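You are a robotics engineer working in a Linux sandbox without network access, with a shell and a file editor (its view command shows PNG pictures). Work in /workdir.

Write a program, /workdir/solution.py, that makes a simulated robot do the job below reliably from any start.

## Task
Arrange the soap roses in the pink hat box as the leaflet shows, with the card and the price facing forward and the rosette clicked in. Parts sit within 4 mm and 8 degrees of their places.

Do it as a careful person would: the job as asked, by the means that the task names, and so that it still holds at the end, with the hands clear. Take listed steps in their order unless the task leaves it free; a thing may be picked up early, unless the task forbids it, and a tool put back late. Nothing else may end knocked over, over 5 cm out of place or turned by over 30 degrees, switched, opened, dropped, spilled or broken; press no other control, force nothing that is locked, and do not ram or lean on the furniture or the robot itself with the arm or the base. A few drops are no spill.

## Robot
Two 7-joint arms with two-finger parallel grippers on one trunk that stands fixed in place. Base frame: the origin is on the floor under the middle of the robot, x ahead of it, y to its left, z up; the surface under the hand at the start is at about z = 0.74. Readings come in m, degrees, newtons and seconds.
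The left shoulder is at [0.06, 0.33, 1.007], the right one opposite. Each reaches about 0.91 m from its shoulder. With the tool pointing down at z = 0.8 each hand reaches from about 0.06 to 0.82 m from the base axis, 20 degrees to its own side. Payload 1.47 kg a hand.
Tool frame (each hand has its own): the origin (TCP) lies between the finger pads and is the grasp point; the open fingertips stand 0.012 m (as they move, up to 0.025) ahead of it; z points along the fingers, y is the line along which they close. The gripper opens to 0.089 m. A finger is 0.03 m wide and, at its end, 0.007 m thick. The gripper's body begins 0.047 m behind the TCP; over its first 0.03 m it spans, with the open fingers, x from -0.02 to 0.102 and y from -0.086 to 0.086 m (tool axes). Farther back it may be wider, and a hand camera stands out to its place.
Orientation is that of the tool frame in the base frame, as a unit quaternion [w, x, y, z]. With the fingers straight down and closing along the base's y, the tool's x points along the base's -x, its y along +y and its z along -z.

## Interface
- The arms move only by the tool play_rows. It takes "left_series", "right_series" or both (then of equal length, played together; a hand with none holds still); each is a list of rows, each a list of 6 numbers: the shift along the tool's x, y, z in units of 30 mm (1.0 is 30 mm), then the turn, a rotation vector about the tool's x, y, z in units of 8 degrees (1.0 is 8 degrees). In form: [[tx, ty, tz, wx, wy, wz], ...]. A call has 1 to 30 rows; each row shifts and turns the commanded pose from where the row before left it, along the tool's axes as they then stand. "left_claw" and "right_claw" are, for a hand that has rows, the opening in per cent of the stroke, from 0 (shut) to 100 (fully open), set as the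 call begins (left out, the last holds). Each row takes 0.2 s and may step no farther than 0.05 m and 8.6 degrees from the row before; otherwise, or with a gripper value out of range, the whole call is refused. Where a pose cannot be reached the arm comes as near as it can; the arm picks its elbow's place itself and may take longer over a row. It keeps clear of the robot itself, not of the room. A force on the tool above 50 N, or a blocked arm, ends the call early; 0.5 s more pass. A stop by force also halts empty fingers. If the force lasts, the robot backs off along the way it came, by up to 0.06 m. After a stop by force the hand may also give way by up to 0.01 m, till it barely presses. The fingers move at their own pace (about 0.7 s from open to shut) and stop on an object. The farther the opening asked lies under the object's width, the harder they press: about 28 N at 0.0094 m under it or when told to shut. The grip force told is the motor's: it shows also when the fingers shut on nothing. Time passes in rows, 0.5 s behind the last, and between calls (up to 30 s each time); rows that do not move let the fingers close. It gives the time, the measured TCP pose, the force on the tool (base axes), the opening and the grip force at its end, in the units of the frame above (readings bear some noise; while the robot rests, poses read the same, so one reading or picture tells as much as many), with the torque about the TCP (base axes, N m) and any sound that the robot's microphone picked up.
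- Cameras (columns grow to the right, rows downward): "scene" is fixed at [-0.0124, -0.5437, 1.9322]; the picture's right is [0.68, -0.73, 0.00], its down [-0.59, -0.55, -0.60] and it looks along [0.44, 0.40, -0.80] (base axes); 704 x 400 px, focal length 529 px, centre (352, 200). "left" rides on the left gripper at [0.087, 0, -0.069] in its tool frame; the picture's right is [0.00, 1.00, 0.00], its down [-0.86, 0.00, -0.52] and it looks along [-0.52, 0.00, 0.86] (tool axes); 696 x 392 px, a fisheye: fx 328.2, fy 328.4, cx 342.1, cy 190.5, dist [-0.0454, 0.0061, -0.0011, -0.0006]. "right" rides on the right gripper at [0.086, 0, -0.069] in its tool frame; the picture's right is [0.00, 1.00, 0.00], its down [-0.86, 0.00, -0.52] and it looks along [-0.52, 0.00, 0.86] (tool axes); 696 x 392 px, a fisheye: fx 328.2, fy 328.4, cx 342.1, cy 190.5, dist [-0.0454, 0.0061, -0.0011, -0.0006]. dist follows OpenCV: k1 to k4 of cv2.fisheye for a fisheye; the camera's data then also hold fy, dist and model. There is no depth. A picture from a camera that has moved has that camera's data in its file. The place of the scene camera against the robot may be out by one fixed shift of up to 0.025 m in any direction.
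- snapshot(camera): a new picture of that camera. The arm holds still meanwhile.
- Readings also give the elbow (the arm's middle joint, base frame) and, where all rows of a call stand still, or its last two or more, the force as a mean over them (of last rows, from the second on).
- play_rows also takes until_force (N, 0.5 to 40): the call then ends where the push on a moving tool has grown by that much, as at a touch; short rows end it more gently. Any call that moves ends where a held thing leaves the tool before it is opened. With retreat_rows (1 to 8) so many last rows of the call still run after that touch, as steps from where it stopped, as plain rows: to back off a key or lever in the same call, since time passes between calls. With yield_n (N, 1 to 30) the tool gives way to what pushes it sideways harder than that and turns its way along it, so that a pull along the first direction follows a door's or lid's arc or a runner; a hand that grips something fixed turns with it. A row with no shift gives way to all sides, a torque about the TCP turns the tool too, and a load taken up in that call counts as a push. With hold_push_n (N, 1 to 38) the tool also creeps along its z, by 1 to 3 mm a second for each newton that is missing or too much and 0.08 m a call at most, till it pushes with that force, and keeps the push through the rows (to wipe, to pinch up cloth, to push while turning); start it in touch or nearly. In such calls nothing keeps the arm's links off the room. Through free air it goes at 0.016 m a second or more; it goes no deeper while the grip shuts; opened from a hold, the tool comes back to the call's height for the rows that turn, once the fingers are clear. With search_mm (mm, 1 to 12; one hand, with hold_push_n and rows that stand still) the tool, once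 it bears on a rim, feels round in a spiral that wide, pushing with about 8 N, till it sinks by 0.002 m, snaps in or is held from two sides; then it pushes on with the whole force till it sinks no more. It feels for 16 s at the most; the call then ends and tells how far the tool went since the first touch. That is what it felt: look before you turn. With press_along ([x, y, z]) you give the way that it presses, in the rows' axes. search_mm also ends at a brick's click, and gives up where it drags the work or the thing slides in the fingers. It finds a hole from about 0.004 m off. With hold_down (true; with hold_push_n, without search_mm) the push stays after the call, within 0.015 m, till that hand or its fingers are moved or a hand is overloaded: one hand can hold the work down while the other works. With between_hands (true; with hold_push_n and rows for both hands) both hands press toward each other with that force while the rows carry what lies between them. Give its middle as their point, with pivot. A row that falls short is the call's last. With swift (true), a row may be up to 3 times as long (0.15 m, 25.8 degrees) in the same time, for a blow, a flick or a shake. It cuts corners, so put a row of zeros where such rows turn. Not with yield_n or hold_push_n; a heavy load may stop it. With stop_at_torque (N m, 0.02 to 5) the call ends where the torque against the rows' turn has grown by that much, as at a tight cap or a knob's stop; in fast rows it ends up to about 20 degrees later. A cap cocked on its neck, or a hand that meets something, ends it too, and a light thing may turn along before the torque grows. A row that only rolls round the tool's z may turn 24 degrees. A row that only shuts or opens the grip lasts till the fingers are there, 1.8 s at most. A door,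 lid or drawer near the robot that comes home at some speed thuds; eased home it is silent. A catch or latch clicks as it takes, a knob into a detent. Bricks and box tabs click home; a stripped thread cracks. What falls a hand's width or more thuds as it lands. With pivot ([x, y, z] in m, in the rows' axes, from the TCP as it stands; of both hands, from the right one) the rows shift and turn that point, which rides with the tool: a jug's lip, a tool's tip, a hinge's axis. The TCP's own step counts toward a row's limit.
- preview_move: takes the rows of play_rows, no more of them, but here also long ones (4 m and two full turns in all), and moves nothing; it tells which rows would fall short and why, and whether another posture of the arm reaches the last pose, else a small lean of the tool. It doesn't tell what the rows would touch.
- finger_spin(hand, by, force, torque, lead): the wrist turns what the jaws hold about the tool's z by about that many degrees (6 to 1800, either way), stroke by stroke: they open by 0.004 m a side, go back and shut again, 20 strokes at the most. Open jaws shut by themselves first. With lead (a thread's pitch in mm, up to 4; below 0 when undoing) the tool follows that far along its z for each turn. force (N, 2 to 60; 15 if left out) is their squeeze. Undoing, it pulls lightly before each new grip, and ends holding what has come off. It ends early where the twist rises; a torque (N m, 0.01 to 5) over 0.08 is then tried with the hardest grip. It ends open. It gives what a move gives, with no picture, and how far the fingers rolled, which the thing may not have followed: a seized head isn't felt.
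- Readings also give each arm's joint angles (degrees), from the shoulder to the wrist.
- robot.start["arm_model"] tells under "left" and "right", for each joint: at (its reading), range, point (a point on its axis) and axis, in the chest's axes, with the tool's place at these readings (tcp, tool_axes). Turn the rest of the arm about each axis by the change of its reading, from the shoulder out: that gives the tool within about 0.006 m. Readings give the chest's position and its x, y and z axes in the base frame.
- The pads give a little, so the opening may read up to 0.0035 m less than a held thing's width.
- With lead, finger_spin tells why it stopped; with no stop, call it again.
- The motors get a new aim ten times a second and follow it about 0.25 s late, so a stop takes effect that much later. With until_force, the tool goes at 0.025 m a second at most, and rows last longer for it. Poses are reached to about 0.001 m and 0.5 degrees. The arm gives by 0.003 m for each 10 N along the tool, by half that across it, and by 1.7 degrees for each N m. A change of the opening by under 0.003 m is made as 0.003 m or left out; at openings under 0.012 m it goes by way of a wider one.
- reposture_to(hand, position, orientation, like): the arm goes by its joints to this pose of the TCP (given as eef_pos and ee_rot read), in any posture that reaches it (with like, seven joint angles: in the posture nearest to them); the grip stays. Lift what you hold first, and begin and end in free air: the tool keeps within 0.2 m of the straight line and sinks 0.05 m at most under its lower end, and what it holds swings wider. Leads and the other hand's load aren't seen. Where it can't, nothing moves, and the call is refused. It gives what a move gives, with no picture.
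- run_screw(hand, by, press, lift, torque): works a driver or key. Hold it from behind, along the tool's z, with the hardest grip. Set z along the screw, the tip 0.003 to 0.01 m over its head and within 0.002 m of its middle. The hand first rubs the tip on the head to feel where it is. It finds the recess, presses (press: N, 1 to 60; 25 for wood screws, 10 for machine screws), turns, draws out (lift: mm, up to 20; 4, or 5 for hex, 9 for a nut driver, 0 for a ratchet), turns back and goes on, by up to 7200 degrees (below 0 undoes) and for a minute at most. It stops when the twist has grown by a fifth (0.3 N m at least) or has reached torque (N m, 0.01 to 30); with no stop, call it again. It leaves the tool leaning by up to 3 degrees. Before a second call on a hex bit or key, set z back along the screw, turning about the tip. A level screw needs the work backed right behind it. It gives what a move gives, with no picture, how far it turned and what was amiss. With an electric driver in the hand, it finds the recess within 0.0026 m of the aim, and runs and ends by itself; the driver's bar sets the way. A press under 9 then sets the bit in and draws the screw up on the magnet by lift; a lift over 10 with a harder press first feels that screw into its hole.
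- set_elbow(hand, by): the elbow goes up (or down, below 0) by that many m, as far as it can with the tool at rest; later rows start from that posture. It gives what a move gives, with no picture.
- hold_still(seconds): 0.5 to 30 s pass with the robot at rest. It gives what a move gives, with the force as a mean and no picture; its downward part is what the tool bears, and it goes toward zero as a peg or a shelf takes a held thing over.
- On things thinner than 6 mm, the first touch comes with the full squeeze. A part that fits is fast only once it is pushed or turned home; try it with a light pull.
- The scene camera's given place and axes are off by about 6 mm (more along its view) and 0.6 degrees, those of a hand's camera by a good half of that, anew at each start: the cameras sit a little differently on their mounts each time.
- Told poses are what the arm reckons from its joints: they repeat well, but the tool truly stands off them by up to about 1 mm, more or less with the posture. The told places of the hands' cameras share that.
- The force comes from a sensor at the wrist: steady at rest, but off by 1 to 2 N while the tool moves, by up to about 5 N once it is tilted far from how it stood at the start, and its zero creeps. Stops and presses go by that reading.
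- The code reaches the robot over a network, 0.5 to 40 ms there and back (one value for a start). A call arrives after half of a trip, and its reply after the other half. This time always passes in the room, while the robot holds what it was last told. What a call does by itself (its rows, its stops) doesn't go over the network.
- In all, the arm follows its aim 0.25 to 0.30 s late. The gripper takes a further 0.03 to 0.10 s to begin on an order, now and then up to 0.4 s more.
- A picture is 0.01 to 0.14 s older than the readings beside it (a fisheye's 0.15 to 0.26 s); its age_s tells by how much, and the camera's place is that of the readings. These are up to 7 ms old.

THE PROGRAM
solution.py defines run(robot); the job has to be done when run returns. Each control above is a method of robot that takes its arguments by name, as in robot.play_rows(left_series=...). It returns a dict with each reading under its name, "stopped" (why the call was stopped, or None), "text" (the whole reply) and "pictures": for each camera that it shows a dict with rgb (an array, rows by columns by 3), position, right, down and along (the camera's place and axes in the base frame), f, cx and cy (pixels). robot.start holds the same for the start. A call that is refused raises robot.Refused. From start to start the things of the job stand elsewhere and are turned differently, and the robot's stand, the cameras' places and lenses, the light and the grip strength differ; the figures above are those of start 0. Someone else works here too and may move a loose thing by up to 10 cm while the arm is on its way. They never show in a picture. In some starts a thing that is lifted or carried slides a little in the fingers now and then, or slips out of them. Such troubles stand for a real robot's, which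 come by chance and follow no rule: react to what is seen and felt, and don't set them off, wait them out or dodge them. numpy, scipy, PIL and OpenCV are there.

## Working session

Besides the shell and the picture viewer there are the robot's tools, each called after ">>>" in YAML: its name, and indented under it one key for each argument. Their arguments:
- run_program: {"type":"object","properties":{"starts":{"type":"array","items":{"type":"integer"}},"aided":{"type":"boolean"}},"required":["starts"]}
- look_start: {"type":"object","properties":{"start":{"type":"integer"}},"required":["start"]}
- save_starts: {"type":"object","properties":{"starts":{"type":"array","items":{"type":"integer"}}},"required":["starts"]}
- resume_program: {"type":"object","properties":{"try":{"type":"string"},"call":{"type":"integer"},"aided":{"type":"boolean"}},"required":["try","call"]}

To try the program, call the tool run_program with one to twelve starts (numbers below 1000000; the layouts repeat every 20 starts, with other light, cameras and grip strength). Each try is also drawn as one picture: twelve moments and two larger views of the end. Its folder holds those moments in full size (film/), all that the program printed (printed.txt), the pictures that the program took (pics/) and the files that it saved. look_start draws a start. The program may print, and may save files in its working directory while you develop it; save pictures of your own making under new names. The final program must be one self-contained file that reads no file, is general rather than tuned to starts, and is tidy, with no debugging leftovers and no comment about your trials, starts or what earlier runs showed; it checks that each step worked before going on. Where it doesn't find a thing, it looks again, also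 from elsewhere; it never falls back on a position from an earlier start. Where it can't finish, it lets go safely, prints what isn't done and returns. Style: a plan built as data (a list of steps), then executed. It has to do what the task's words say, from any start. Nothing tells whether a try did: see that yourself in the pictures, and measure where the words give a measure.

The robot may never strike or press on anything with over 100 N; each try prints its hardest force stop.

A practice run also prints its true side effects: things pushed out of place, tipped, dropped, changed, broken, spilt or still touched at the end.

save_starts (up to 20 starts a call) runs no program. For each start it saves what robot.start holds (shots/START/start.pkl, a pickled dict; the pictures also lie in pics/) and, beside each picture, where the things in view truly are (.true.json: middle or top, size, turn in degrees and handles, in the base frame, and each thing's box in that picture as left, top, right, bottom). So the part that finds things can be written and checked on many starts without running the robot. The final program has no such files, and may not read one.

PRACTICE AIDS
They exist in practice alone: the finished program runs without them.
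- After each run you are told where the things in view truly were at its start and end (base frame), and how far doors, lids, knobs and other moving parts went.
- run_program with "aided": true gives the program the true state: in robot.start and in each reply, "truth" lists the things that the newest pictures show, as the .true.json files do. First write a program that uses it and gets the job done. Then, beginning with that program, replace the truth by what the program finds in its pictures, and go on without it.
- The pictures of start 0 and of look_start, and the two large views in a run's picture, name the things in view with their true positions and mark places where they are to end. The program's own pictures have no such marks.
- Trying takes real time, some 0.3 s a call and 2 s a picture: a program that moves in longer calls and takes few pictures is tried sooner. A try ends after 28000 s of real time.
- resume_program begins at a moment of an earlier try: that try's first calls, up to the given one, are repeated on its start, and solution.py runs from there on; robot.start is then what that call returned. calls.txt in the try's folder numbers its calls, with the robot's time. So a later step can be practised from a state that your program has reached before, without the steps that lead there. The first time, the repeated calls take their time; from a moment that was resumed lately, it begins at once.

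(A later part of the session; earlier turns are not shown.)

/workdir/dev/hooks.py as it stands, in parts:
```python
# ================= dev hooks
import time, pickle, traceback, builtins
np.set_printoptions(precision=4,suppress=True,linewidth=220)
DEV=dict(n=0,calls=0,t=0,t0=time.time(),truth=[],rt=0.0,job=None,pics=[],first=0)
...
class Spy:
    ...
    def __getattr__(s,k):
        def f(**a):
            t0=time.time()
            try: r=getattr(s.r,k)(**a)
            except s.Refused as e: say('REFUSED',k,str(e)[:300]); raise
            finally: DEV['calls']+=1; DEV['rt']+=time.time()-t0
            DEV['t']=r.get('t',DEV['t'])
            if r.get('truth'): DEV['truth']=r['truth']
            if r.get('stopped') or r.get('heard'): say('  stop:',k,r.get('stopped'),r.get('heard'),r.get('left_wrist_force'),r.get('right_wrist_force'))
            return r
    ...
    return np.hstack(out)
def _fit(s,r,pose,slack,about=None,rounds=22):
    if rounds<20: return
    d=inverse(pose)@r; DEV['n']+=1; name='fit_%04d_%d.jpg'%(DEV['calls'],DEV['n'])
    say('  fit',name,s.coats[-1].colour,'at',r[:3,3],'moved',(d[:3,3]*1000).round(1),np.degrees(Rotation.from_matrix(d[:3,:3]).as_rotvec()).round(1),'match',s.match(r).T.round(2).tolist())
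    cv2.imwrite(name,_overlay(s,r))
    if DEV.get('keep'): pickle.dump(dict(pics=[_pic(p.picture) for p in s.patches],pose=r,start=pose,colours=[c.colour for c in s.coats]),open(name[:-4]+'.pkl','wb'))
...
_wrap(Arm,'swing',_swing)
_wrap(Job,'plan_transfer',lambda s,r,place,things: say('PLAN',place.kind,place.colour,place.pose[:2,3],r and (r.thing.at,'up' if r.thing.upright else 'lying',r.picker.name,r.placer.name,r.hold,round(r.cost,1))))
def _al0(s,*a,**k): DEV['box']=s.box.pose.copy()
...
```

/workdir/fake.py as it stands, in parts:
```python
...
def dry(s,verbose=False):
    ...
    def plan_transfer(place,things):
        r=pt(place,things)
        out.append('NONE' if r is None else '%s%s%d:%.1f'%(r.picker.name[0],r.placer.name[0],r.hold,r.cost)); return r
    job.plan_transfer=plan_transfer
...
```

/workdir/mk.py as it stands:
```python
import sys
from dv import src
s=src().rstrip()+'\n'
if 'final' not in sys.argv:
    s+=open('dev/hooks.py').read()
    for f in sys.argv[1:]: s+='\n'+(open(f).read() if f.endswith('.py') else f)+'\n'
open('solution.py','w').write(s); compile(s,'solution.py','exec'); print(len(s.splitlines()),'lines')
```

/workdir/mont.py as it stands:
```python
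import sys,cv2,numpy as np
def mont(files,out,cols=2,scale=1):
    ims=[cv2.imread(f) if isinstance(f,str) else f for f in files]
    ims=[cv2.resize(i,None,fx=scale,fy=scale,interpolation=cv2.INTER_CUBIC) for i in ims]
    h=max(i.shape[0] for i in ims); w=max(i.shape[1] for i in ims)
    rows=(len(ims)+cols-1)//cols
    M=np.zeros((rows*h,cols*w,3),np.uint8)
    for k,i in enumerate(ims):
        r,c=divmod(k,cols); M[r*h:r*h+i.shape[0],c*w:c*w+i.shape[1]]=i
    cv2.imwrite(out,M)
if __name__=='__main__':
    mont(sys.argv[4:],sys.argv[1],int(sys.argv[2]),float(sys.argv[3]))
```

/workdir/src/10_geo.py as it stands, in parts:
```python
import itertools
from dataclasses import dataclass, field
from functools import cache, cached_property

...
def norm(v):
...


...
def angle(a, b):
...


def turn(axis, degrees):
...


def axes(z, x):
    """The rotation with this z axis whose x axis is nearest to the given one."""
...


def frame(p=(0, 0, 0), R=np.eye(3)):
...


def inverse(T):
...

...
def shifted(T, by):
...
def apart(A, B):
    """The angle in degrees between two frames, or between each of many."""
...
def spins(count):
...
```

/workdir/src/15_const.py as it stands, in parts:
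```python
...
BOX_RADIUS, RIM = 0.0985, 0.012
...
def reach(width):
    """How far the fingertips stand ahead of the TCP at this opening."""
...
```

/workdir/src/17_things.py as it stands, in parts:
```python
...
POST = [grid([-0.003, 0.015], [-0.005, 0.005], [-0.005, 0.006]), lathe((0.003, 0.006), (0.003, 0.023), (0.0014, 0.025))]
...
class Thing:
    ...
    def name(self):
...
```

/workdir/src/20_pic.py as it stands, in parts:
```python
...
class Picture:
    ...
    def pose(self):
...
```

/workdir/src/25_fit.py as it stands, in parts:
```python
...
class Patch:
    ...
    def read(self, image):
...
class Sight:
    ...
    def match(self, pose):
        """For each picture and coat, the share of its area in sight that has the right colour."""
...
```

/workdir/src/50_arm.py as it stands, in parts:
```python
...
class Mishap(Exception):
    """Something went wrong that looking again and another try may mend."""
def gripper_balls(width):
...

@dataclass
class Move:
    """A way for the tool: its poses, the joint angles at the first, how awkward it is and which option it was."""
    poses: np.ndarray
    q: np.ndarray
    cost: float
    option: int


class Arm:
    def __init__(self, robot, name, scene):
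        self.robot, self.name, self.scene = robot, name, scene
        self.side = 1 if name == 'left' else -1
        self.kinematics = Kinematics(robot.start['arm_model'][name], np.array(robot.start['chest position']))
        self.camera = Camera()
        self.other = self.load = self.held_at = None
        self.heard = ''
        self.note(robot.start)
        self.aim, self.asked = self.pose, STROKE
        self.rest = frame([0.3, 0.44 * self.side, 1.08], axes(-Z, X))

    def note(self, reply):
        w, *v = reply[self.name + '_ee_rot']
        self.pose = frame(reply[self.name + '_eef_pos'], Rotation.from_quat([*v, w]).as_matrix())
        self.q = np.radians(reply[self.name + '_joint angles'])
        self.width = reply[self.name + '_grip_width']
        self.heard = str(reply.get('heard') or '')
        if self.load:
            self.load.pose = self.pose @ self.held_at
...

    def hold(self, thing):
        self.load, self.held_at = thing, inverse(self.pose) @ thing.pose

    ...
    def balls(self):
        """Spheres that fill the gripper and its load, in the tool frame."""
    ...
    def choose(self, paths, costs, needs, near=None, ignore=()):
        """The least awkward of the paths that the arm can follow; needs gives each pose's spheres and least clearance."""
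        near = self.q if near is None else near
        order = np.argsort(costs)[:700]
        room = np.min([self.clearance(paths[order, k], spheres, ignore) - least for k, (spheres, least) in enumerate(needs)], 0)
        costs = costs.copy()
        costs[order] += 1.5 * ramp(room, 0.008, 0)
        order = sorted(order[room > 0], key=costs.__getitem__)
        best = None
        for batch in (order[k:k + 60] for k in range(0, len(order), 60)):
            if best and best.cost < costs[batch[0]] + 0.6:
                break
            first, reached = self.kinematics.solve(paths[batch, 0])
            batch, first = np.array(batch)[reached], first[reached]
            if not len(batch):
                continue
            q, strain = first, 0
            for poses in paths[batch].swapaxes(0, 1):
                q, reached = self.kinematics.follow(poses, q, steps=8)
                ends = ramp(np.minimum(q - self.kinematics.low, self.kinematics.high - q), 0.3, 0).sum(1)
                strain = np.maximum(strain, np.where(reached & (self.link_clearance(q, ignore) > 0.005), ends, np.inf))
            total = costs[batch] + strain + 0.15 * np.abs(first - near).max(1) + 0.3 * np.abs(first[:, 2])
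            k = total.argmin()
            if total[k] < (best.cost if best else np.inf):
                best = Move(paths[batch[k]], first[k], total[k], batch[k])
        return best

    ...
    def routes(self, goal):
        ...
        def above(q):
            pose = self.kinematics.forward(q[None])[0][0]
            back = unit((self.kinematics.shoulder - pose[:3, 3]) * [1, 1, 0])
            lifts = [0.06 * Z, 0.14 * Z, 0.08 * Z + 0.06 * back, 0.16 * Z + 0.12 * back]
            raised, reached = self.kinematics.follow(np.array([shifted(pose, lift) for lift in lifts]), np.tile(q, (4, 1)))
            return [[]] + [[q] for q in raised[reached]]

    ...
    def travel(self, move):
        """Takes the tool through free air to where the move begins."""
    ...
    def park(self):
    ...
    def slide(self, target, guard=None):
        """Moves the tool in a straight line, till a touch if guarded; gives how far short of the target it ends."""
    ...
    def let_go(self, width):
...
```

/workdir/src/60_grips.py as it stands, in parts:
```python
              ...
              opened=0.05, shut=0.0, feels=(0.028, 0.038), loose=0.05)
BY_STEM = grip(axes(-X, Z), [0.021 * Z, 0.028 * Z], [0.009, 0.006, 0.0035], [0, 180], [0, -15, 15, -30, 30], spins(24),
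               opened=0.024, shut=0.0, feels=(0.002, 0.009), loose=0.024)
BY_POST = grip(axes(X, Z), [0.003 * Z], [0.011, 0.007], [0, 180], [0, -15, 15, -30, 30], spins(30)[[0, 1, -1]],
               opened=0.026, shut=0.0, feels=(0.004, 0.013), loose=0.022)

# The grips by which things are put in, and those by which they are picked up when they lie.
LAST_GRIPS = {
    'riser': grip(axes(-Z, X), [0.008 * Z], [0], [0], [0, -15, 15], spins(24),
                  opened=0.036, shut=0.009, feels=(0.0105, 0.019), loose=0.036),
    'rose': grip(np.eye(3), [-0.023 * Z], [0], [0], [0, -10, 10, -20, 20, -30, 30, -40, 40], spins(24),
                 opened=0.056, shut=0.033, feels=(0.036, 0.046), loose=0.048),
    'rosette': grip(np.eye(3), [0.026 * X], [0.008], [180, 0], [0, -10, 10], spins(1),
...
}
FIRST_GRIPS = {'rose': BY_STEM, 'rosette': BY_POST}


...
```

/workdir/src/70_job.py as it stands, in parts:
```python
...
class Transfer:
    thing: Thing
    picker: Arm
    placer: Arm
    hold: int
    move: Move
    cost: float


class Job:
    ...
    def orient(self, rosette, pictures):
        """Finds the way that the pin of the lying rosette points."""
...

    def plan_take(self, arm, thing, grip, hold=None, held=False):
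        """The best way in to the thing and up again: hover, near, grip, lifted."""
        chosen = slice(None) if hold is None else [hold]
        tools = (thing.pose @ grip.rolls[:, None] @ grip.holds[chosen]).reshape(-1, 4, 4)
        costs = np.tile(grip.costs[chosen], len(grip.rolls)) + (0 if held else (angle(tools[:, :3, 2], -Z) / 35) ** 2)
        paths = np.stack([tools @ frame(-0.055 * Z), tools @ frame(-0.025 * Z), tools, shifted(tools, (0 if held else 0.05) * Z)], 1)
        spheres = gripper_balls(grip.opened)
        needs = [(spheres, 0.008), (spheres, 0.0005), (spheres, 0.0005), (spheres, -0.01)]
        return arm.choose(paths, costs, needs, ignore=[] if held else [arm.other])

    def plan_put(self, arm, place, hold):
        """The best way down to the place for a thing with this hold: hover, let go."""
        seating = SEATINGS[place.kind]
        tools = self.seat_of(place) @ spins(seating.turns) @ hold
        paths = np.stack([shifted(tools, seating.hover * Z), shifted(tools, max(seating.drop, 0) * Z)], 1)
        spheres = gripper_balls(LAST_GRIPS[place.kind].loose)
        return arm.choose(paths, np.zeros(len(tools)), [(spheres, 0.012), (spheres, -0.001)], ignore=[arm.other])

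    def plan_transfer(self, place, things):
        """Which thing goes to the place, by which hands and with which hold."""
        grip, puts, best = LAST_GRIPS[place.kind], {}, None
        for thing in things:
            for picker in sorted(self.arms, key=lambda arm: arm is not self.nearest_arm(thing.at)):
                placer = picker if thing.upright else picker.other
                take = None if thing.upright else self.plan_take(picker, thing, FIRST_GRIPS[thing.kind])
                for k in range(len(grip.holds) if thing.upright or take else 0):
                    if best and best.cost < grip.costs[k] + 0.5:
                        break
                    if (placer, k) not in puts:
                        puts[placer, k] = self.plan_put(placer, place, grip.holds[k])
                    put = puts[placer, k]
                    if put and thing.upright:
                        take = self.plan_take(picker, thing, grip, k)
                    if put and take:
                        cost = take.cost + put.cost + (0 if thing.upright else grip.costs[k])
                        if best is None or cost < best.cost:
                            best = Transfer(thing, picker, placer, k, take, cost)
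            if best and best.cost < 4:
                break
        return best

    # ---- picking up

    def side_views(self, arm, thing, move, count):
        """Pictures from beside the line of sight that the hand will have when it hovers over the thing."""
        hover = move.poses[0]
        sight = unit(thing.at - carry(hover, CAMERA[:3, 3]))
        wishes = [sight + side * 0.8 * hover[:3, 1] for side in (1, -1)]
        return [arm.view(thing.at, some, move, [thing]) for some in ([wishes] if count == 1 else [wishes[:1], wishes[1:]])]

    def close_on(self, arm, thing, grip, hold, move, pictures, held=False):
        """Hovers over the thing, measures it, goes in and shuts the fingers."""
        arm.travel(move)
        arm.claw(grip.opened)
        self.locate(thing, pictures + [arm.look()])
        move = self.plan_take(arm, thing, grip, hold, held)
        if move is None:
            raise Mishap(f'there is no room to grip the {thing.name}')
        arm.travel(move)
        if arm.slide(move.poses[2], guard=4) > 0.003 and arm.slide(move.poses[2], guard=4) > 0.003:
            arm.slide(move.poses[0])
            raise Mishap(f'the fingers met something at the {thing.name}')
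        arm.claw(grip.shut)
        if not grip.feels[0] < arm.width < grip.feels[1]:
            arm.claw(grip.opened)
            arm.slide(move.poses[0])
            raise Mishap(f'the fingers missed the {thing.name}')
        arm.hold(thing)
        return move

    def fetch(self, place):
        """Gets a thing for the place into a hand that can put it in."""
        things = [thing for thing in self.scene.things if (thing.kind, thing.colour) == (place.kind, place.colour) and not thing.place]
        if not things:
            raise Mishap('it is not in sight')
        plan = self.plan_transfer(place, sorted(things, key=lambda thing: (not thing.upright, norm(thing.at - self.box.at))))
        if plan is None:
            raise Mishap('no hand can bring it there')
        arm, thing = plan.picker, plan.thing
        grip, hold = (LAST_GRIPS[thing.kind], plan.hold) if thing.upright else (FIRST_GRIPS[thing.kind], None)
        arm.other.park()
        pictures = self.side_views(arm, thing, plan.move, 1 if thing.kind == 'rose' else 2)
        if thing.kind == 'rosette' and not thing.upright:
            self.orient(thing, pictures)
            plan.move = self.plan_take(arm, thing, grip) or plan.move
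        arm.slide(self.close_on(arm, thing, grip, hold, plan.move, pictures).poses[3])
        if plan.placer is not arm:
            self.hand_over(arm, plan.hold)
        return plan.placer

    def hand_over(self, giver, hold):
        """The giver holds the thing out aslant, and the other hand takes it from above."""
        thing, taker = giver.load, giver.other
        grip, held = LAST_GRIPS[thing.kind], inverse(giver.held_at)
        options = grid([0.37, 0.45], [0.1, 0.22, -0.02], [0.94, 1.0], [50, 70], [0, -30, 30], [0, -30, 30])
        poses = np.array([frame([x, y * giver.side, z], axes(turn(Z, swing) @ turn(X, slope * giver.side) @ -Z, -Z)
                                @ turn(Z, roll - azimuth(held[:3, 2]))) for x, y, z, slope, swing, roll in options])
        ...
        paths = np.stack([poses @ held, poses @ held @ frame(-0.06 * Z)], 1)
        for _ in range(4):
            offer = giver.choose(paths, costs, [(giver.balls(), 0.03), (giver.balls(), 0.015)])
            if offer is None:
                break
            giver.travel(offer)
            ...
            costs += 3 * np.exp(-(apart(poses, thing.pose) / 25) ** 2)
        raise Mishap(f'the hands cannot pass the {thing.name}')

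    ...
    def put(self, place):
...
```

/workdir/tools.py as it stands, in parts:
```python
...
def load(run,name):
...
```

View /workdir/v/a.png

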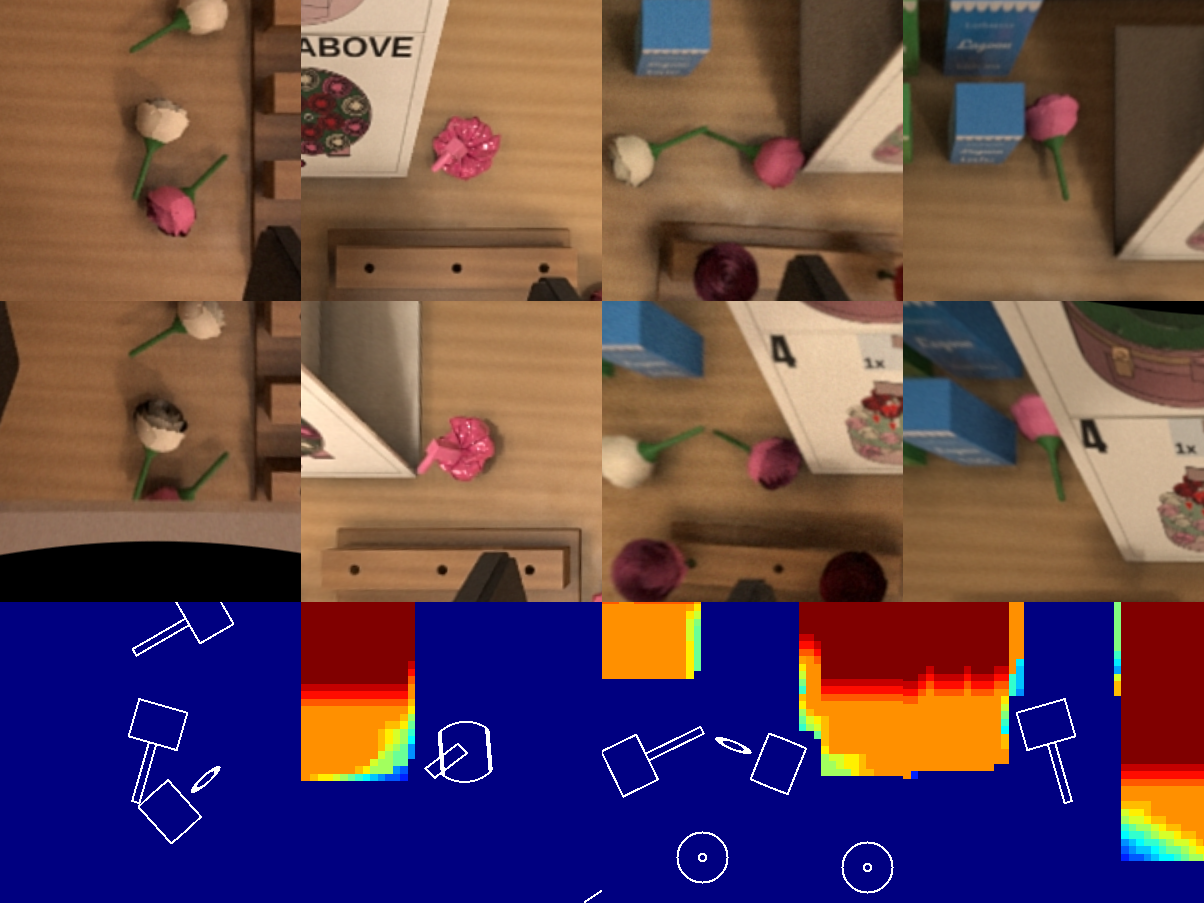

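```bash
cd /workdir
python - <<'E'
p='src/50_arm.py'; s=open(p).read()
s=s.replace("lifts = [0.06 * Z, 0.14 * Z, 0.08 * Z + 0.06 * back, 0.16 * Z + 0.12 * back]\n","lifts = [0.06 * Z, 0.14 * Z, 0.08 * Z + 0.06 * back, 0.16 * Z + 0.12 * back, -0.1 * pose[:3, 2], 0.1 * self.side * Y]\n")
s=s.replace("np.tile(q, (4, 1)))","np.tile(q, (len(lifts), 1)))")
s=s.replace('''    def hold(self, thing):''','''    @contextmanager
    def as_if(self, move):
        """Lets plans be made as if the arm stood where the move begins."""
        def stand(pose, q):
            self.pose, self.q, self.load.pose = pose, q, pose @ self.held_at

        real = self.pose, self.q
        stand(move.poses[0], move.q)
        yield
        stand(*real)

    def hold(self, thing):''')
open(p,'w').write(s)
p='src/10_geo.py'; s=open(p).read()
s=s.replace("import itertools\n","import itertools\nfrom contextlib import contextmanager\n")
open(p,'w').write(s)
p='src/70_job.py'; s=open(p).read()
a=s.index("    def plan_take(");b=s.index("    def plan_put(")
s=s[:a]+'''    def plan_take(self, arm, thing, grip, held=False):
        """The best way in to the thing and up again: hover, near, grip, lifted."""
        tools = (thing.pose @ grip.rolls[:, None] @ grip.holds).reshape(-1, 4, 4)
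        costs = np.tile(grip.costs, len(grip.rolls)) + (0 if held else (angle(tools[:, :3, 2], -Z) / 35) ** 2)
        paths = np.stack([tools @ frame(-0.055 * Z), tools @ frame(-0.025 * Z), tools, shifted(tools, (0 if held else 0.05) * Z)], 1)
        spheres = gripper_balls(grip.opened)
        needs = [(spheres, 0.008), (spheres, 0.0005), (spheres, 0.0005), (spheres, -0.01)]
        return arm.choose(paths, costs, needs, ignore=[] if held else [arm.other])

'''+s[b:]
a=s.index("    def plan_transfer(");b=s.index("    # ---- picking up")
s=s[:a]+'''    def last_grip(self, arm, place):
        """The grip by which this arm can put a thing in the place; each hold bears the cost of that."""
        grip = LAST_GRIPS[place.kind]
        puts = [self.plan_put(arm, place, hold) for hold in grip.holds]
        return replace(grip, costs=grip.costs + [put.cost if put else np.inf for put in puts])

    def plan_transfer(self, place, things):
        """Which thing goes to the place, by which hands and with which grips."""
        lasts, plans = {arm: self.last_grip(arm, place) for arm in self.arms}, []
        for thing in things:
            for arm in self.arms:
                ways = [(lasts[arm], arm, 0)]
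                ways += [(grip, arm.other, 1 + lasts[arm.other].costs.min()) for grip in FIRST_GRIPS[thing.kind] if not thing.upright]
                for grip, placer, more in ways:
                    if more < np.inf and (move := self.plan_take(arm, thing, grip)):
                        plans.append(Transfer(thing, arm, grip, move, placer, lasts[placer], move.cost + more + 2 * thing.failures))
            if any(plan.cost < 5 for plan in plans):
                break
        return min(plans, key=lambda plan: plan.cost, default=None)

'''+s[b:]
s=s.replace('''    picker: Arm
    placer: Arm
    hold: int
    move: Move
    cost: float''','''    picker: Arm
    first: Grip
    move: Move
    placer: Arm
    last: Grip
    cost: float''')
s=s.replace("def close_on(self, arm, thing, grip, hold, move, pictures, held=False):","def close_on(self, arm, thing, grip, move, pictures, held=False):")
s=s.replace("move = self.plan_take(arm, thing, grip, hold, held)","move = self.plan_take(arm, thing, grip, held)")
s=s.replace('''        arm.hold(thing)
        return move
''','''        if grip.sits is not None:
            thing.pose = arm.pose @ inverse(grip.sits[move.option % len(grip.sits)])
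        arm.hold(thing)
        return move
''')
a=s.index("        arm, thing = plan.picker, plan.thing");b=s.index("    def hand_over(")
s=s[:a]+'''        arm, thing = plan.picker, plan.thing
        arm.other.park()
        pictures = self.side_views(arm, thing, plan.move, 1 if thing.kind == 'rose' else 2)
        if thing.kind == 'rosette' and not thing.upright:
            self.orient(thing, pictures)
            plan.move = self.plan_take(arm, thing, plan.first) or plan.move
        arm.slide(self.close_on(arm, thing, plan.first, plan.move, pictures).poses[3])
        if plan.placer is not arm:
            self.hand_over(arm, plan.last, plan.first.loose)
        return plan.placer

'''+s[b:]
s=s.replace("def hand_over(self, giver, hold):","def hand_over(self, giver, grip, loose):")
s=s.replace("        grip, held = LAST_GRIPS[thing.kind], inverse(giver.held_at)\n","        held = inverse(giver.held_at)\n")
a=s.index("        for _ in range(4):\n            offer");b=s.index("        raise Mishap(f'the hands cannot pass")
s=s[:a]+'''        for _ in range(10):
            offer = giver.choose(paths, costs, [(giver.balls(), 0.03), (giver.balls(), 0.015)])
            if offer is None:
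                break
            with giver.as_if(offer):
                move = self.plan_take(taker, thing, grip, held=True)
            if move:
                giver.travel(offer)
                self.close_on(taker, thing, grip, move, self.side_views(taker, thing, move, 1), held=True)
                giver.let_go(loose)
                giver.slide(offer.poses[1])
                giver.park()
                return
            costs += 3 * np.exp(-(apart(poses, poses[offer.option]) / 25) ** 2)
'''+s[b:]
open(p,'w').write(s)
p='src/10_geo.py'; s=open(p).read()
s=s.replace("from dataclasses import dataclass, field","from dataclasses import dataclass, replace")
open(p,'w').write(s)
p='src/50_arm.py'; s=open(p).read()
s=s.replace('''        order = np.argsort(costs)[:700]
''','''        order = np.argsort(costs)[:min(700, np.isfinite(costs).sum())]
        if not len(order):
            return None
''')
open(p,'w').write(s)
p='src/60_grips.py'; s=open(p).read()
a=s.index("@dataclass\nclass Grip");b=s.index("BY_KEY")
s=s[:a]+'''@dataclass
class Grip:
    """A way to hold a thing. The holds are tool poses in its frame; a roll turns them about its z axis.

    Where the pads turn the thing as they shut, sits gives the holds that it ends in.
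    """
    holds: np.ndarray
    costs: np.ndarray
    rolls: np.ndarray
    opened: float
    shut: float
    feels: tuple
    loose: float
    sits: np.ndarray = None


def grip(way, points, depths, flips, leans, rolls, twists=None, **openings):
    """The fingers come this way and reach so deep beyond one of the points; later choices cost more."""
    sits, holds, costs = [], [], []
    for (i, point), (j, depth), (k, flip), lean in itertools.product(enumerate(points), enumerate(depths), enumerate(flips), leans):
        for twist in twists or [0]:
            sits.append(frame(point, way @ turn(Z, flip) @ turn(Y, lean)) @ frame((depth - reach(openings['shut'])) * Z))
            holds.append(sits[-1] @ frame(R=turn(Z, twist)))
            costs.append(0.4 * (i + j) + 0.1 * k + (lean / 22) ** 2 + abs(twist) / 7)
    return Grip(np.array(holds), np.array(costs), rolls, sits=twists and np.array(sits), **openings)


'''+s[b:]
a=s.index("BY_STEM =");b=s.index("# The grips by which things are put in")
s=s[:a]+"\n"+s[b:]
s=s.replace("# The grips by which things are put in, and those by which they are picked up when they lie.","# The grips by which things are put in.")
s=s.replace("FIRST_GRIPS = {'rose': BY_STEM, 'rosette': BY_POST}\n",'''
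# The grips by which lying things are picked up for the other hand; the twisted ones serve where room is short.
FIRST_GRIPS = {
    'rose': [grip(axes(-X, Z), [0.021 * Z, 0.028 * Z], [0.009, 0.006, 0.0035], [0, 180], [0, -15, 15, -30, 30], spins(24), [0],
                  opened=0.024, shut=0.0, feels=(0.002, 0.009), loose=0.024),
             grip(axes(-X, Z), [0.026 * Z], [0.006, 0.0035], [0, 180], [0, -15, 15], spins(24), [-20, 20, -40, 40],
                  opened=0.04, shut=0.0, feels=(0.002, 0.009), loose=0.024)],
    'rosette': [grip(axes(X, Z), [0.003 * Z], [0.011, 0.007], [0, 180], [0, -15, 15, -30, 30], spins(30)[[0, 1, -1]], [0],
                     opened=0.026, shut=0.0, feels=(0.004, 0.013), loose=0.022),
                grip(axes(X, Z), [0.003 * Z], [0.008], [0, 180], [0, -15, 15], spins(18)[[0, 1, -1]], [-20, 20, -40, 40],
                     opened=0.046, shut=0.0, feels=(0.004, 0.013), loose=0.022)],
}
''')
open(p,'w').write(s)
s=open('fake.py').read()
s=s.replace("'%s%s%d:%.1f'%(r.picker.name[0],r.placer.name[0],r.hold,r.cost)","'%s%s%s:%.1f'%(r.picker.name[0],r.placer.name[0],'D'*(r.picker is r.placer and not r.thing.upright)+'T'*(r.first.sits is not None and r.first.opened>.03),r.cost)")
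open('fake.py','w').write(s)
s=open('dev/hooks.py').read()
s=s.replace("r.placer.name,r.hold,round(r.cost,1)","r.placer.name,r.first.opened,round(r.cost,1)")
open('dev/hooks.py','w').write(s)
E
(python fake.py 22 24 25 26 29 > a.txt 2>&1 & python fake.py 30 32 35 36 39 > b.txt 2>&1; wait); cat a.txt b.txt
```

```text
Traceback (most recent call last):
  File "/workdir/fake.py", line 62, in <module>
    for s in map(int,filter(str.isdigit,sys.argv[1:])): dry(s)
                                                        ~~~^^^
  File "/workdir/fake.py", line 53, in dry
    try: st.action(job,*[st.place] if st.place else [])
         ~~~~~~~~~^^^^^^^^^^^^^^^^^^^^^^^^^^^^^^^^^^^^^
  File "<string>", line 1482, in put
  File "<string>", line 1393, in fetch
  File "/workdir/fake.py", line 47, in plan_transfer
    r=pt(place,things)
  File "<string>", line 1349, in plan_transfer
KeyError: 'riser'
Traceback (most recent call last):
  File "/workdir/fake.py", line 62, in <module>
    for s in map(int,filter(str.isdigit,sys.argv[1:])): dry(s)
                                                        ~~~^^^
  File "/workdir/fake.py", line 53, in dry
    try: st.action(job,*[st.place] if st.place else [])
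         ~~~~~~~~~^^^^^^^^^^^^^^^^^^^^^^^^^^^^^^^^^^^^^
  File "<string>", line 1482, in put
  File "<string>", line 1393, in fetch
  File "/workdir/fake.py", line 47, in plan_transfer
    r=pt(place,things)
  File "<string>", line 1349, in plan_transfer
KeyError: 'riser'
```

```bash
cd /workdir && python - <<'E'
p='src/70_job.py'; s=open(p).read()
s=s.replace('''                ways += [(grip, arm.other, 1 + lasts[arm.other].costs.min()) for grip in FIRST_GRIPS[thing.kind] if not thing.upright]
''','''                if not thing.upright:
                    ways += [(grip, arm.other, 1 + lasts[arm.other].costs.min()) for grip in FIRST_GRIPS.get(thing.kind, [])]
''')
open(p,'w').write(s)
E
(python fake.py 22 24 25 26 29 > a.txt 2>&1 & python fake.py 30 32 35 36 39 > b.txt 2>&1; wait); cat a.txt b.txt
```

```text
   22 cream rose in outer hole 1 no hand can bring it there [(array([0.59, 0.41, 0.76]), array([-1. ,  0.3,  0. ]))]
22 ll:0.4 rl:4.4 rr:0.7 rr:0.7 rr:0.8 lr:1.3 ll:0.4 lr:1.4 rl:1.9 rl:1.5 lr:3.8 NONE lr:3.5 rr:0.3 rr:0.5 lr:1.4 rl:1.4 lr:5.6 rr:0.5 calls 512 swings 128 40s
24 rr:0.3 rl:3.8 rr:0.7 ll:0.4 rl:3.1 rl:1.4 ll:0.3 ll:0.3 rl:1.6 lr:2.0 rl:1.2 lr:1.8 lr:1.4 ll:0.4 rl:1.5 rl:1.4 lr:1.7 lr:3.2 rr:0.5 calls 555 swings 140 41s
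25 rr:0.4 lr:3.2 rr:0.7 ll:0.7 ll:0.2 rl:2.2 rl:2.0 lr:1.5 lr:1.4 lr:1.9 lr:3.3 lr:1.5 rl:1.9 rl:1.3 lr:1.5 lr:1.5 rl:1.7 lr:3.4 rr:0.5 calls 583 swings 150 43s
26 rr:0.3 rl:3.9 rr:0.7 ll:0.4 ll:0.1 rl:1.3 rl:1.5 lr:1.3 rl:1.4 rl:1.3 lr:4.2 lr:1.5 lr:3.7 ll:0.4 rl:1.4 rl:1.4 lr:1.4 lr:3.2 rr:0.5 calls 579 swings 155 43s
29 rr:0.4 rl:2.7 rr:0.7 rr:0.7 lr:1.5 lr:2.2 ll:0.4 lr:1.3 rl:2.0 rl:3.1 lr:3.8 lr:3.4 lr:2.3 ll:0.5 rl:1.6 rl:1.5 rl:1.3 rl:3.4 rr:0.6 calls 571 swings 148 42s
   30 pink rose in outer hole 0 no hand can bring it there [(array([0.79, 0.28, 0.75]), array([ 0.4,  0.9, -0.2]))]
30 rr:0.3 rlT:8.7 rr:0.6 ll:0.7 ll:0.2 rl:2.2 ll:0.2 lr:1.5 rl:1.4 rl:1.8 lr:2.7 lr:1.3 NONE ll:0.5 ll:0.6 rl:1.5 rl:1.3 lr:3.5 rr:1.1 calls 522 swings 138 43s
32 rr:0.4 rl:3.3 rr:0.7 ll:0.4 ll:0.1 rl:1.3 ll:0.4 lr:1.9 rl:1.4 rl:2.7 lr:1.5 lr:1.5 lr:1.5 ll:0.4 rl:1.4 rl:1.5 lr:1.7 rl:4.1 rr:1.3 calls 558 swings 142 38s
35 rr:0.4 ll:1.6 rr:0.7 ll:0.7 ll:0.3 rl:1.5 ll:0.2 ll:0.6 rl:3.1 rl:2.0 rl:1.4 lr:2.1 lr:1.5 ll:0.5 lr:3.1 rl:1.5 lr:3.1 lr:3.3 rr:0.4 calls 534 swings 139 38s
36 rr:0.4 rl:1.9 rr:0.7 ll:0.9 rl:1.5 lr:1.6 ll:0.4 ll:1.2 rl:2.4 lr:1.5 lr:1.3 lr:1.4 lr:6.1 ll:0.8 rl:1.6 rl:1.4 rl:1.9 rl:3.5 rr:1.3 calls 562 swings 148 45s
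39 rr:0.4 rl:3.2 rr:0.6 ll:0.7 ll:0.2 lr:3.0 ll:0.4 lr:1.5 rl:1.9 lr:1.4 lr:2.1 lr:1.4 rl:1.4 ll:0.2 rl:1.3 rl:1.5 lr:1.5 rl:3.5 rr:1.3 calls 557 swings 141 41s
```

```bash
cd /workdir && python - <<'E'
s=open('dev/hooks.py').read()
s=s.replace("            if r.get('truth'): DEV['truth']=r['truth']\n","            if r.get('truth'): DEV['truth']=r['truth']; _tl.write(json.dumps([DEV['calls'],DEV['t'],r['truth']],default=list)+'\\n'); _tl.flush()\n")
s=s.replace("import time, pickle, traceback, builtins","import time, pickle, traceback, builtins, json\n_tl=open('truth.txt','w')")
s=s.replace("def _fit(s,r","""def _err(p):
    if not DEV['truth']: return ''
    t=min(DEV['truth'],key=lambda t:norm(np.array(t['centre'])-p)); return 'true-est %s %s'%(t['name'],((np.array(t['centre'])-p)*1000).round(1))
def _fit(s,r""")
s=s.replace("s.match(r).T.round(2).tolist())","s.match(r).T.round(2).tolist(),_err(r[:3,3]))")
open('dev/hooks.py','w').write(s)
E
python mk.py "DEV['keep']=1"
```

```text
1625 lines
```

>>> run_program:
  starts: [41,43]
  aided: true

```text
start 41: the program ran to its end; ended at 225 s after 180 calls; force stops 0; side effects: rose bow is still touched; picture: runs/016_start41/film.png
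truly, at the start (base frame, m): pink hat box middle [0.604, 0.021, 0.781], turned -100.0 degrees; green foam riser middle [0.58, -0.187, 0.777], turned -90.0 degrees; pink soap rose middle [0.667, -0.217, 0.761], turned 167.0 degrees; cream soap rose middle [0.404, 0.026, 0.759], turned -28.0 degrees; pink soap rose middle [0.699, 0.274, 0.789], turned -90.0 degrees; cream soap rose middle [0.361, 0.423, 0.759], turned -52.0 degrees; pink soap rose middle [0.5, 0.208, 0.789], turned -90.0 degrees; cream soap rose middle [0.632, 0.274, 0.789], turned -90.0 degrees; pink soap rose middle [0.364, 0.163, 0.759], turned -161.0 degrees; cream soap rose middle [0.371, 0.269, 0.759], turned 3.0 degrees; pink soap rose middle [0.759, -0.348, 0.759], turned 135.0 degrees; cream soap rose middle [0.792, 0.409, 0.759], turned -24.0 degrees; red soap rose middle [0.49, 0.471, 0.759], turned 124.0 degrees; red soap rose middle [0.565, 0.341, 0.789], turned -90.0 degrees; red soap rose middle [0.566, 0.208, 0.789], turned -90.0 degrees; red soap rose middle [0.701, 0.208, 0.789], turned -90.0 degrees
truly, at the end (base frame, m): pink hat box middle [0.604, 0.021, 0.781], turned -100.0 degrees; green foam riser middle [0.611, 0.02, 0.839], turned -99.0 degrees; pink soap rose middle [0.667, -0.217, 0.761], turned 167.0 degrees; cream soap rose middle [0.404, 0.026, 0.759], turned -28.0 degrees; pink soap rose middle [0.699, 0.274, 0.789], turned -90.0 degrees; cream soap rose middle [0.361, 0.423, 0.759], turned -52.0 degrees; pink soap rose middle [0.5, 0.208, 0.789], turned -90.0 degrees; cream soap rose middle [0.632, 0.274, 0.789], turned -90.0 degrees; pink soap rose middle [0.364, 0.163, 0.759], turned -161.0 degrees; cream soap rose middle [0.371, 0.269, 0.759], turned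 3.0 degrees; pink soap rose middle [0.759, -0.348, 0.759], turned 135.0 degrees; cream soap rose middle [0.792, 0.409, 0.759], turned -24.0 degrees; red soap rose middle [0.49, 0.471, 0.759], turned 124.0 degrees; red soap rose middle [0.565, 0.341, 0.789], turned -90.0 degrees; red soap rose middle [0.566, 0.208, 0.789], turned -90.0 degrees; red soap rose middle [0.701, 0.208, 0.789], turned -90.0 degrees
113 rosette in its socket: the left arm found no free way
180 rosette in its socket: the fingers missed the rosette
180 not done: rosette in its socket
180 end: sim 225 s, real 260 s, of it robot 244 s

start 43: the program ran to its end; ended at 209 s after 167 calls; force stops 0; side effects: none; picture: runs/016_start43/film.png
truly, at the start (base frame, m): pink hat box middle [0.63, 0.039, 0.781], turned -79.0 degrees; green foam riser middle [0.568, -0.173, 0.777], turned -90.0 degrees; pink soap rose middle [0.553, -0.37, 0.759], turned -38.0 degrees; cream soap rose middle [0.499, 0.275, 0.789], turned -90.0 degrees; pink soap rose middle [0.699, 0.274, 0.789], turned -90.0 degrees; cream soap rose middle [0.374, 0.376, 0.759], turned 117.0 degrees; pink soap rose middle [0.379, 0.15, 0.759], turned -86.0 degrees; cream soap rose middle [0.791, 0.387, 0.759], turned 81.0 degrees; pink soap rose middle [0.639, 0.466, 0.759], turned 102.0 degrees; cream soap rose middle [0.632, 0.207, 0.789], turned -90.0 degrees; pink soap rose middle [0.443, -0.389, 0.759], turned -54.0 degrees; cream soap rose middle [0.633, 0.342, 0.789], turned -90.0 degrees; red soap rose middle [0.566, 0.275, 0.789], turned -90.0 degrees; red soap rose middle [0.508, 0.422, 0.759], turned 81.0 degrees; red soap rose middle [0.415, 0.015, 0.759], turned 55.0 degrees; red soap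 rose middle [0.701, 0.208, 0.789], turned -90.0 degrees
truly, at the end (base frame, m): pink hat box middle [0.63, 0.039, 0.781], turned -79.0 degrees; green foam riser middle [0.637, 0.041, 0.839], turned -79.0 degrees; pink soap rose middle [0.553, -0.37, 0.759], turned -38.0 degrees; cream soap rose middle [0.499, 0.275, 0.789], turned -90.0 degrees; pink soap rose middle [0.699, 0.274, 0.789], turned -90.0 degrees; cream soap rose middle [0.374, 0.376, 0.759], turned 117.0 degrees; pink soap rose middle [0.379, 0.15, 0.759], turned -86.0 degrees; cream soap rose middle [0.791, 0.387, 0.759], turned 81.0 degrees; pink soap rose middle [0.639, 0.466, 0.759], turned 102.0 degrees; cream soap rose middle [0.632, 0.207, 0.789], turned -90.0 degrees; pink soap rose middle [0.443, -0.389, 0.759], turned -54.0 degrees; cream soap rose middle [0.633, 0.342, 0.789], turned -90.0 degrees; red soap rose middle [0.566, 0.275, 0.789], turned -90.0 degrees; red soap rose middle [0.508, 0.422, 0.759], turned 81.0 degrees; red soap rose middle [0.415, 0.015, 0.759], turned 55.0 degrees; red soap rose middle [0.701, 0.208, 0.789], turned -90.0 degrees
117 rosette in its socket: there is no room to grip the rosette
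167 rosette in its socket: there is no room to grip the rosette
167 not done: rosette in its socket
167 end: sim 209 s, real 241 s, of it robot 225 s
```

```bash
cd /workdir && cut -c1-260 runs/016_start41/log.txt | grep -v "^   .*rose \["; echo; cut -c1-260 runs/016_start43/log.txt | grep -v "^   .*rose \["
```

```text
[56 62s 68r] CAL 0.26 [ 4.0878 -1.1802 14.3775]
[73 88s 96r] CAL 0.23 [ 2.1067 -0.3124  5.9703]
[73 88s 102r] STOCK 
   box [0.61  0.019 0.81 ] 0.00  
   riser [ 0.579 -0.187  0.776] 0.00 ^ 
   rosette [ 0.403 -0.091  0.776] 0.91  
   card [ 0.638 -0.298  0.845] 0.55 ^ 
   price [ 0.573 -0.298  0.805] 0.47 ^
[73 88s 102r] PLAN riser  [0. 0.] (array([ 0.5795, -0.1869,  0.7756]), 'up', 'right', 'right', 0.036, np.float64(0.4))
[76 100s 113r]   swing off [-9.  0.  9. -0. -0.  1.  0.]
[76 100s 113r]   swing off [-9.  0.  9. -0. -0.  1.  0.]
[88 113s 125r]   slide right 4 to [ 0.5794 -0.1855  0.81  ] short 0.5 ang 0.2
[89 115s 128r]   claw right 0.009 0.0124
[94 119s 136r]   align 7 [0.7915 0.7254 0.5637] 0.22
[95 122s 139r]   slide right 5 to [0.6108 0.0194 0.8876] short 1.0 ang 0.2
[96 123s 140r]   stop: play_rows stopped in row 1 (right hand): the force on the tool changed by as much as was asked; the commanded pose now lies on the row's line, as far along as the tool got None [0.0, -0.5, -0.5] [0.0, -0.1, 0.6]
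[96 123s 140r]   slide right 3.5 to [0.6108 0.0194 0.8776] short 2.6 ang 0.2
[104 133s 152r] PLAN rosette  [ 0.1048 -0.0397] (array([ 0.4028, -0.091 ,  0.7756]), 'lying', 'left', 'right', 0.026, np.float64(2.7))
[110 142s 161r] REFUSED reposture_to it found no way there; nothing moved
[112 144s 162r] REFUSED reposture_to it found no way there; nothing moved
[113 144s 162r] !! rosette in its socket: the left arm found no free way
[151 186s 212r] STOCK 
   box [0.611 0.02  0.811] 0.00  
   rosette [ 0.403 -0.091  0.775] 0.91  
   card [ 0.638 -0.298  0.845] 0.61 ^ 
   price [ 0.573 -0.298  0.805] 0.61 ^
[151 186s 213r] PLAN rosette  [ 0.1048 -0.0397] (array([ 0.4026, -0.0915,  0.7751]), 'lying', 'right', 'left', 0.026, np.float64(2.8))
[163 203s 231r]   fit fit_0163_1.jpg satin at [ 0.4025 -0.0907  0.7758] moved [-0.5 -0.  -0. ] [-0.2  1.9  2.5] match [[0.62, 0.72, 0.8], [0.94, 0.91, 0.95]] true-est cream soap rose [  1.5 116.7 -16.8]
[165 207s 235r]   slide right 4 to [ 0.4029 -0.102   0.7891] short 0.3 ang 0.2
[166 208s 236r]   claw right 0.0 0.0065
[175 218s 251r]   fit fit_0175_2.jpg satin at [ 0.3689 -0.1026  0.941 ] moved [-2.3 -0.7  1.2] [-0.  -3.1 -5.4] match [[0.3, 0.71], [0.78, 0.73]] true-est cream soap rose [  35.1  128.6 -182. ]
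[177 222s 256r]   slide left 4 to [ 0.3663 -0.0744  0.9299] short 0.5 ang 0.1
[180 225s 260r] !! rosette in its socket: the fingers missed the rosette
[180 225s 260r] !! not done: rosette in its socket
[180 225s 260r] !! end: sim 225 s, real 260 s, of it robot 244 s

[55 64s 69r] CAL 0.32 [1.7349 0.8176 5.0604]
[71 87s 94r] CAL 0.24 [-3.7733  2.644  -6.1515]
[71 87s 100r] STOCK 
   box [0.637 0.04  0.811] 0.00  
   riser [ 0.568 -0.172  0.775] 0.00 ^ 
   rosette [ 0.438 -0.219  0.772] 0.94  
   card [ 0.625 -0.283  0.845] 0.59 ^ 
   price [ 0.56  -0.28   0.805] 0.43 ^
[71 87s 101r] PLAN riser  [0. 0.] (array([ 0.5684, -0.1722,  0.7754]), 'up', 'right', 'right', 0.036, np.float64(0.4))
[74 101s 113r]   swing off [-10.  -0.  10.  -0.  -1.   1.   1.]
[74 101s 113r]   swing off [-10.  -0.  10.  -0.  -1.   1.   1.]
[76 102s 115r] REFUSED reposture_to it found no way there; nothing moved
[87 115s 126r]   slide right 4 to [ 0.567  -0.1714  0.8088] short 0.4 ang 0.2
[88 116s 128r]   claw right 0.009 0.0132
[93 122s 137r]   align 6 [-0.5045  1.5024 -1.1675] -0.09
[94 124s 140r]   slide right 5 to [0.6361 0.0415 0.8864] short 1.3 ang 0.3
[95 125s 142r]   stop: play_rows stopped in row 1 (right hand): the force on the tool changed by as much as was asked; the commanded pose now lies on the row's line, as far along as the tool got None [0.2, -0.4, 0.2] [0.1, 0.2, 0.0]
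[95 125s 142r]   slide right 3.5 to [0.6361 0.0415 0.8764] short 2.6 ang 0.3
[105 138s 156r] PLAN rosette  [ 0.1048 -0.0397] (array([ 0.438 , -0.2193,  0.7717]), 'lying', 'right', 'right', 0.062, np.float64(3.3))
[117 151s 169r]   fit fit_0117_1.jpg satin at [ 0.436  -0.2181  0.7706] moved [-0.1  0.4  0.4] [1.6 0.1 0. ] match [[0.86, 0.72, 0.87], [0.96, 0.96, 0.98]] true-est pink soap rose [   7.  -170.9  -11.6]
[117 151s 170r] !! rosette in its socket: there is no room to grip the rosette
[156 190s 219r] STOCK 
   box [0.636 0.041 0.81 ] 0.00  
   rosette [ 0.437 -0.219  0.772] 0.95  
   price [ 0.56  -0.28   0.805] 0.63 ^ 
   card [ 0.625 -0.283  0.845] 0.57 ^
[156 190s 219r] PLAN rosette  [ 0.1048 -0.0397] (array([ 0.4375, -0.2187,  0.7715]), 'lying', 'right', 'right', 0.062, np.float64(3.6))
[167 209s 240r]   fit fit_0167_2.jpg satin at [ 0.436  -0.2179  0.7706] moved [-0.8  0.3  0. ] [-0.2  3.7  0.4] match [[0.84, 0.75, 0.85], [0.97, 0.97, 0.99]] true-est pink soap rose [   7.  -171.1  -11.6]
[167 209s 241r] !! rosette in its socket: there is no room to grip the rosette
[167 209s 241r] !! not done: rosette in its socket
[167 209s 241r] !! end: sim 209 s, real 241 s, of it robot 225 s
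```

```bash
cd /workdir && ls runs/016_start41/ runs/016_start41/pics | tail -30 | tr '\n' ' ' && python - <<'E'
from dv import *
a=[cv2.imread(f) for f in ['runs/016_start41/fit_0163_1.jpg','runs/016_start41/fit_0175_2.jpg']]
p=sorted(glob.glob('runs/016_start41/pics/*.png'))[-2:]
top=np.hstack(a); bot=np.hstack([cv2.imread(f) for f in p])
w=max(top.shape[1],bot.shape[1]); pad=lambda i:cv2.copyMakeBorder(i,0,0,0,w-i.shape[1],0)
cv2.imwrite('v/a.png',np.vstack([pad(top),pad(bot)]))
E
tail -8 runs/016_start41/calls.txt | cut -c1-250
```

```text
143_left.json 143_left.png 147_left.json 147_left.png 150_left.json 150_left.png 153_left.json 153_left.png 159_right.json 159_right.png 162_right.json 162_right.png 166_right.json 166_right.png 169_right.json 169_right.png 172_right.json 172_right.png 175_right.json 175_right.png 179_right.json 179_right.png 183_right.json 183_right.png 189_right.json 189_right.png 198_left.json 198_left.png 202_left.json 202_left.png 171 217.3 s play_rows
172 218.3 s hold_still
173 218.3 s snapshot
174 219.4 s play_rows
175 222.1 s play_rows
176 223.1 s play_rows
177 224.3 s play_rows
178 225.4 s play_rows
```

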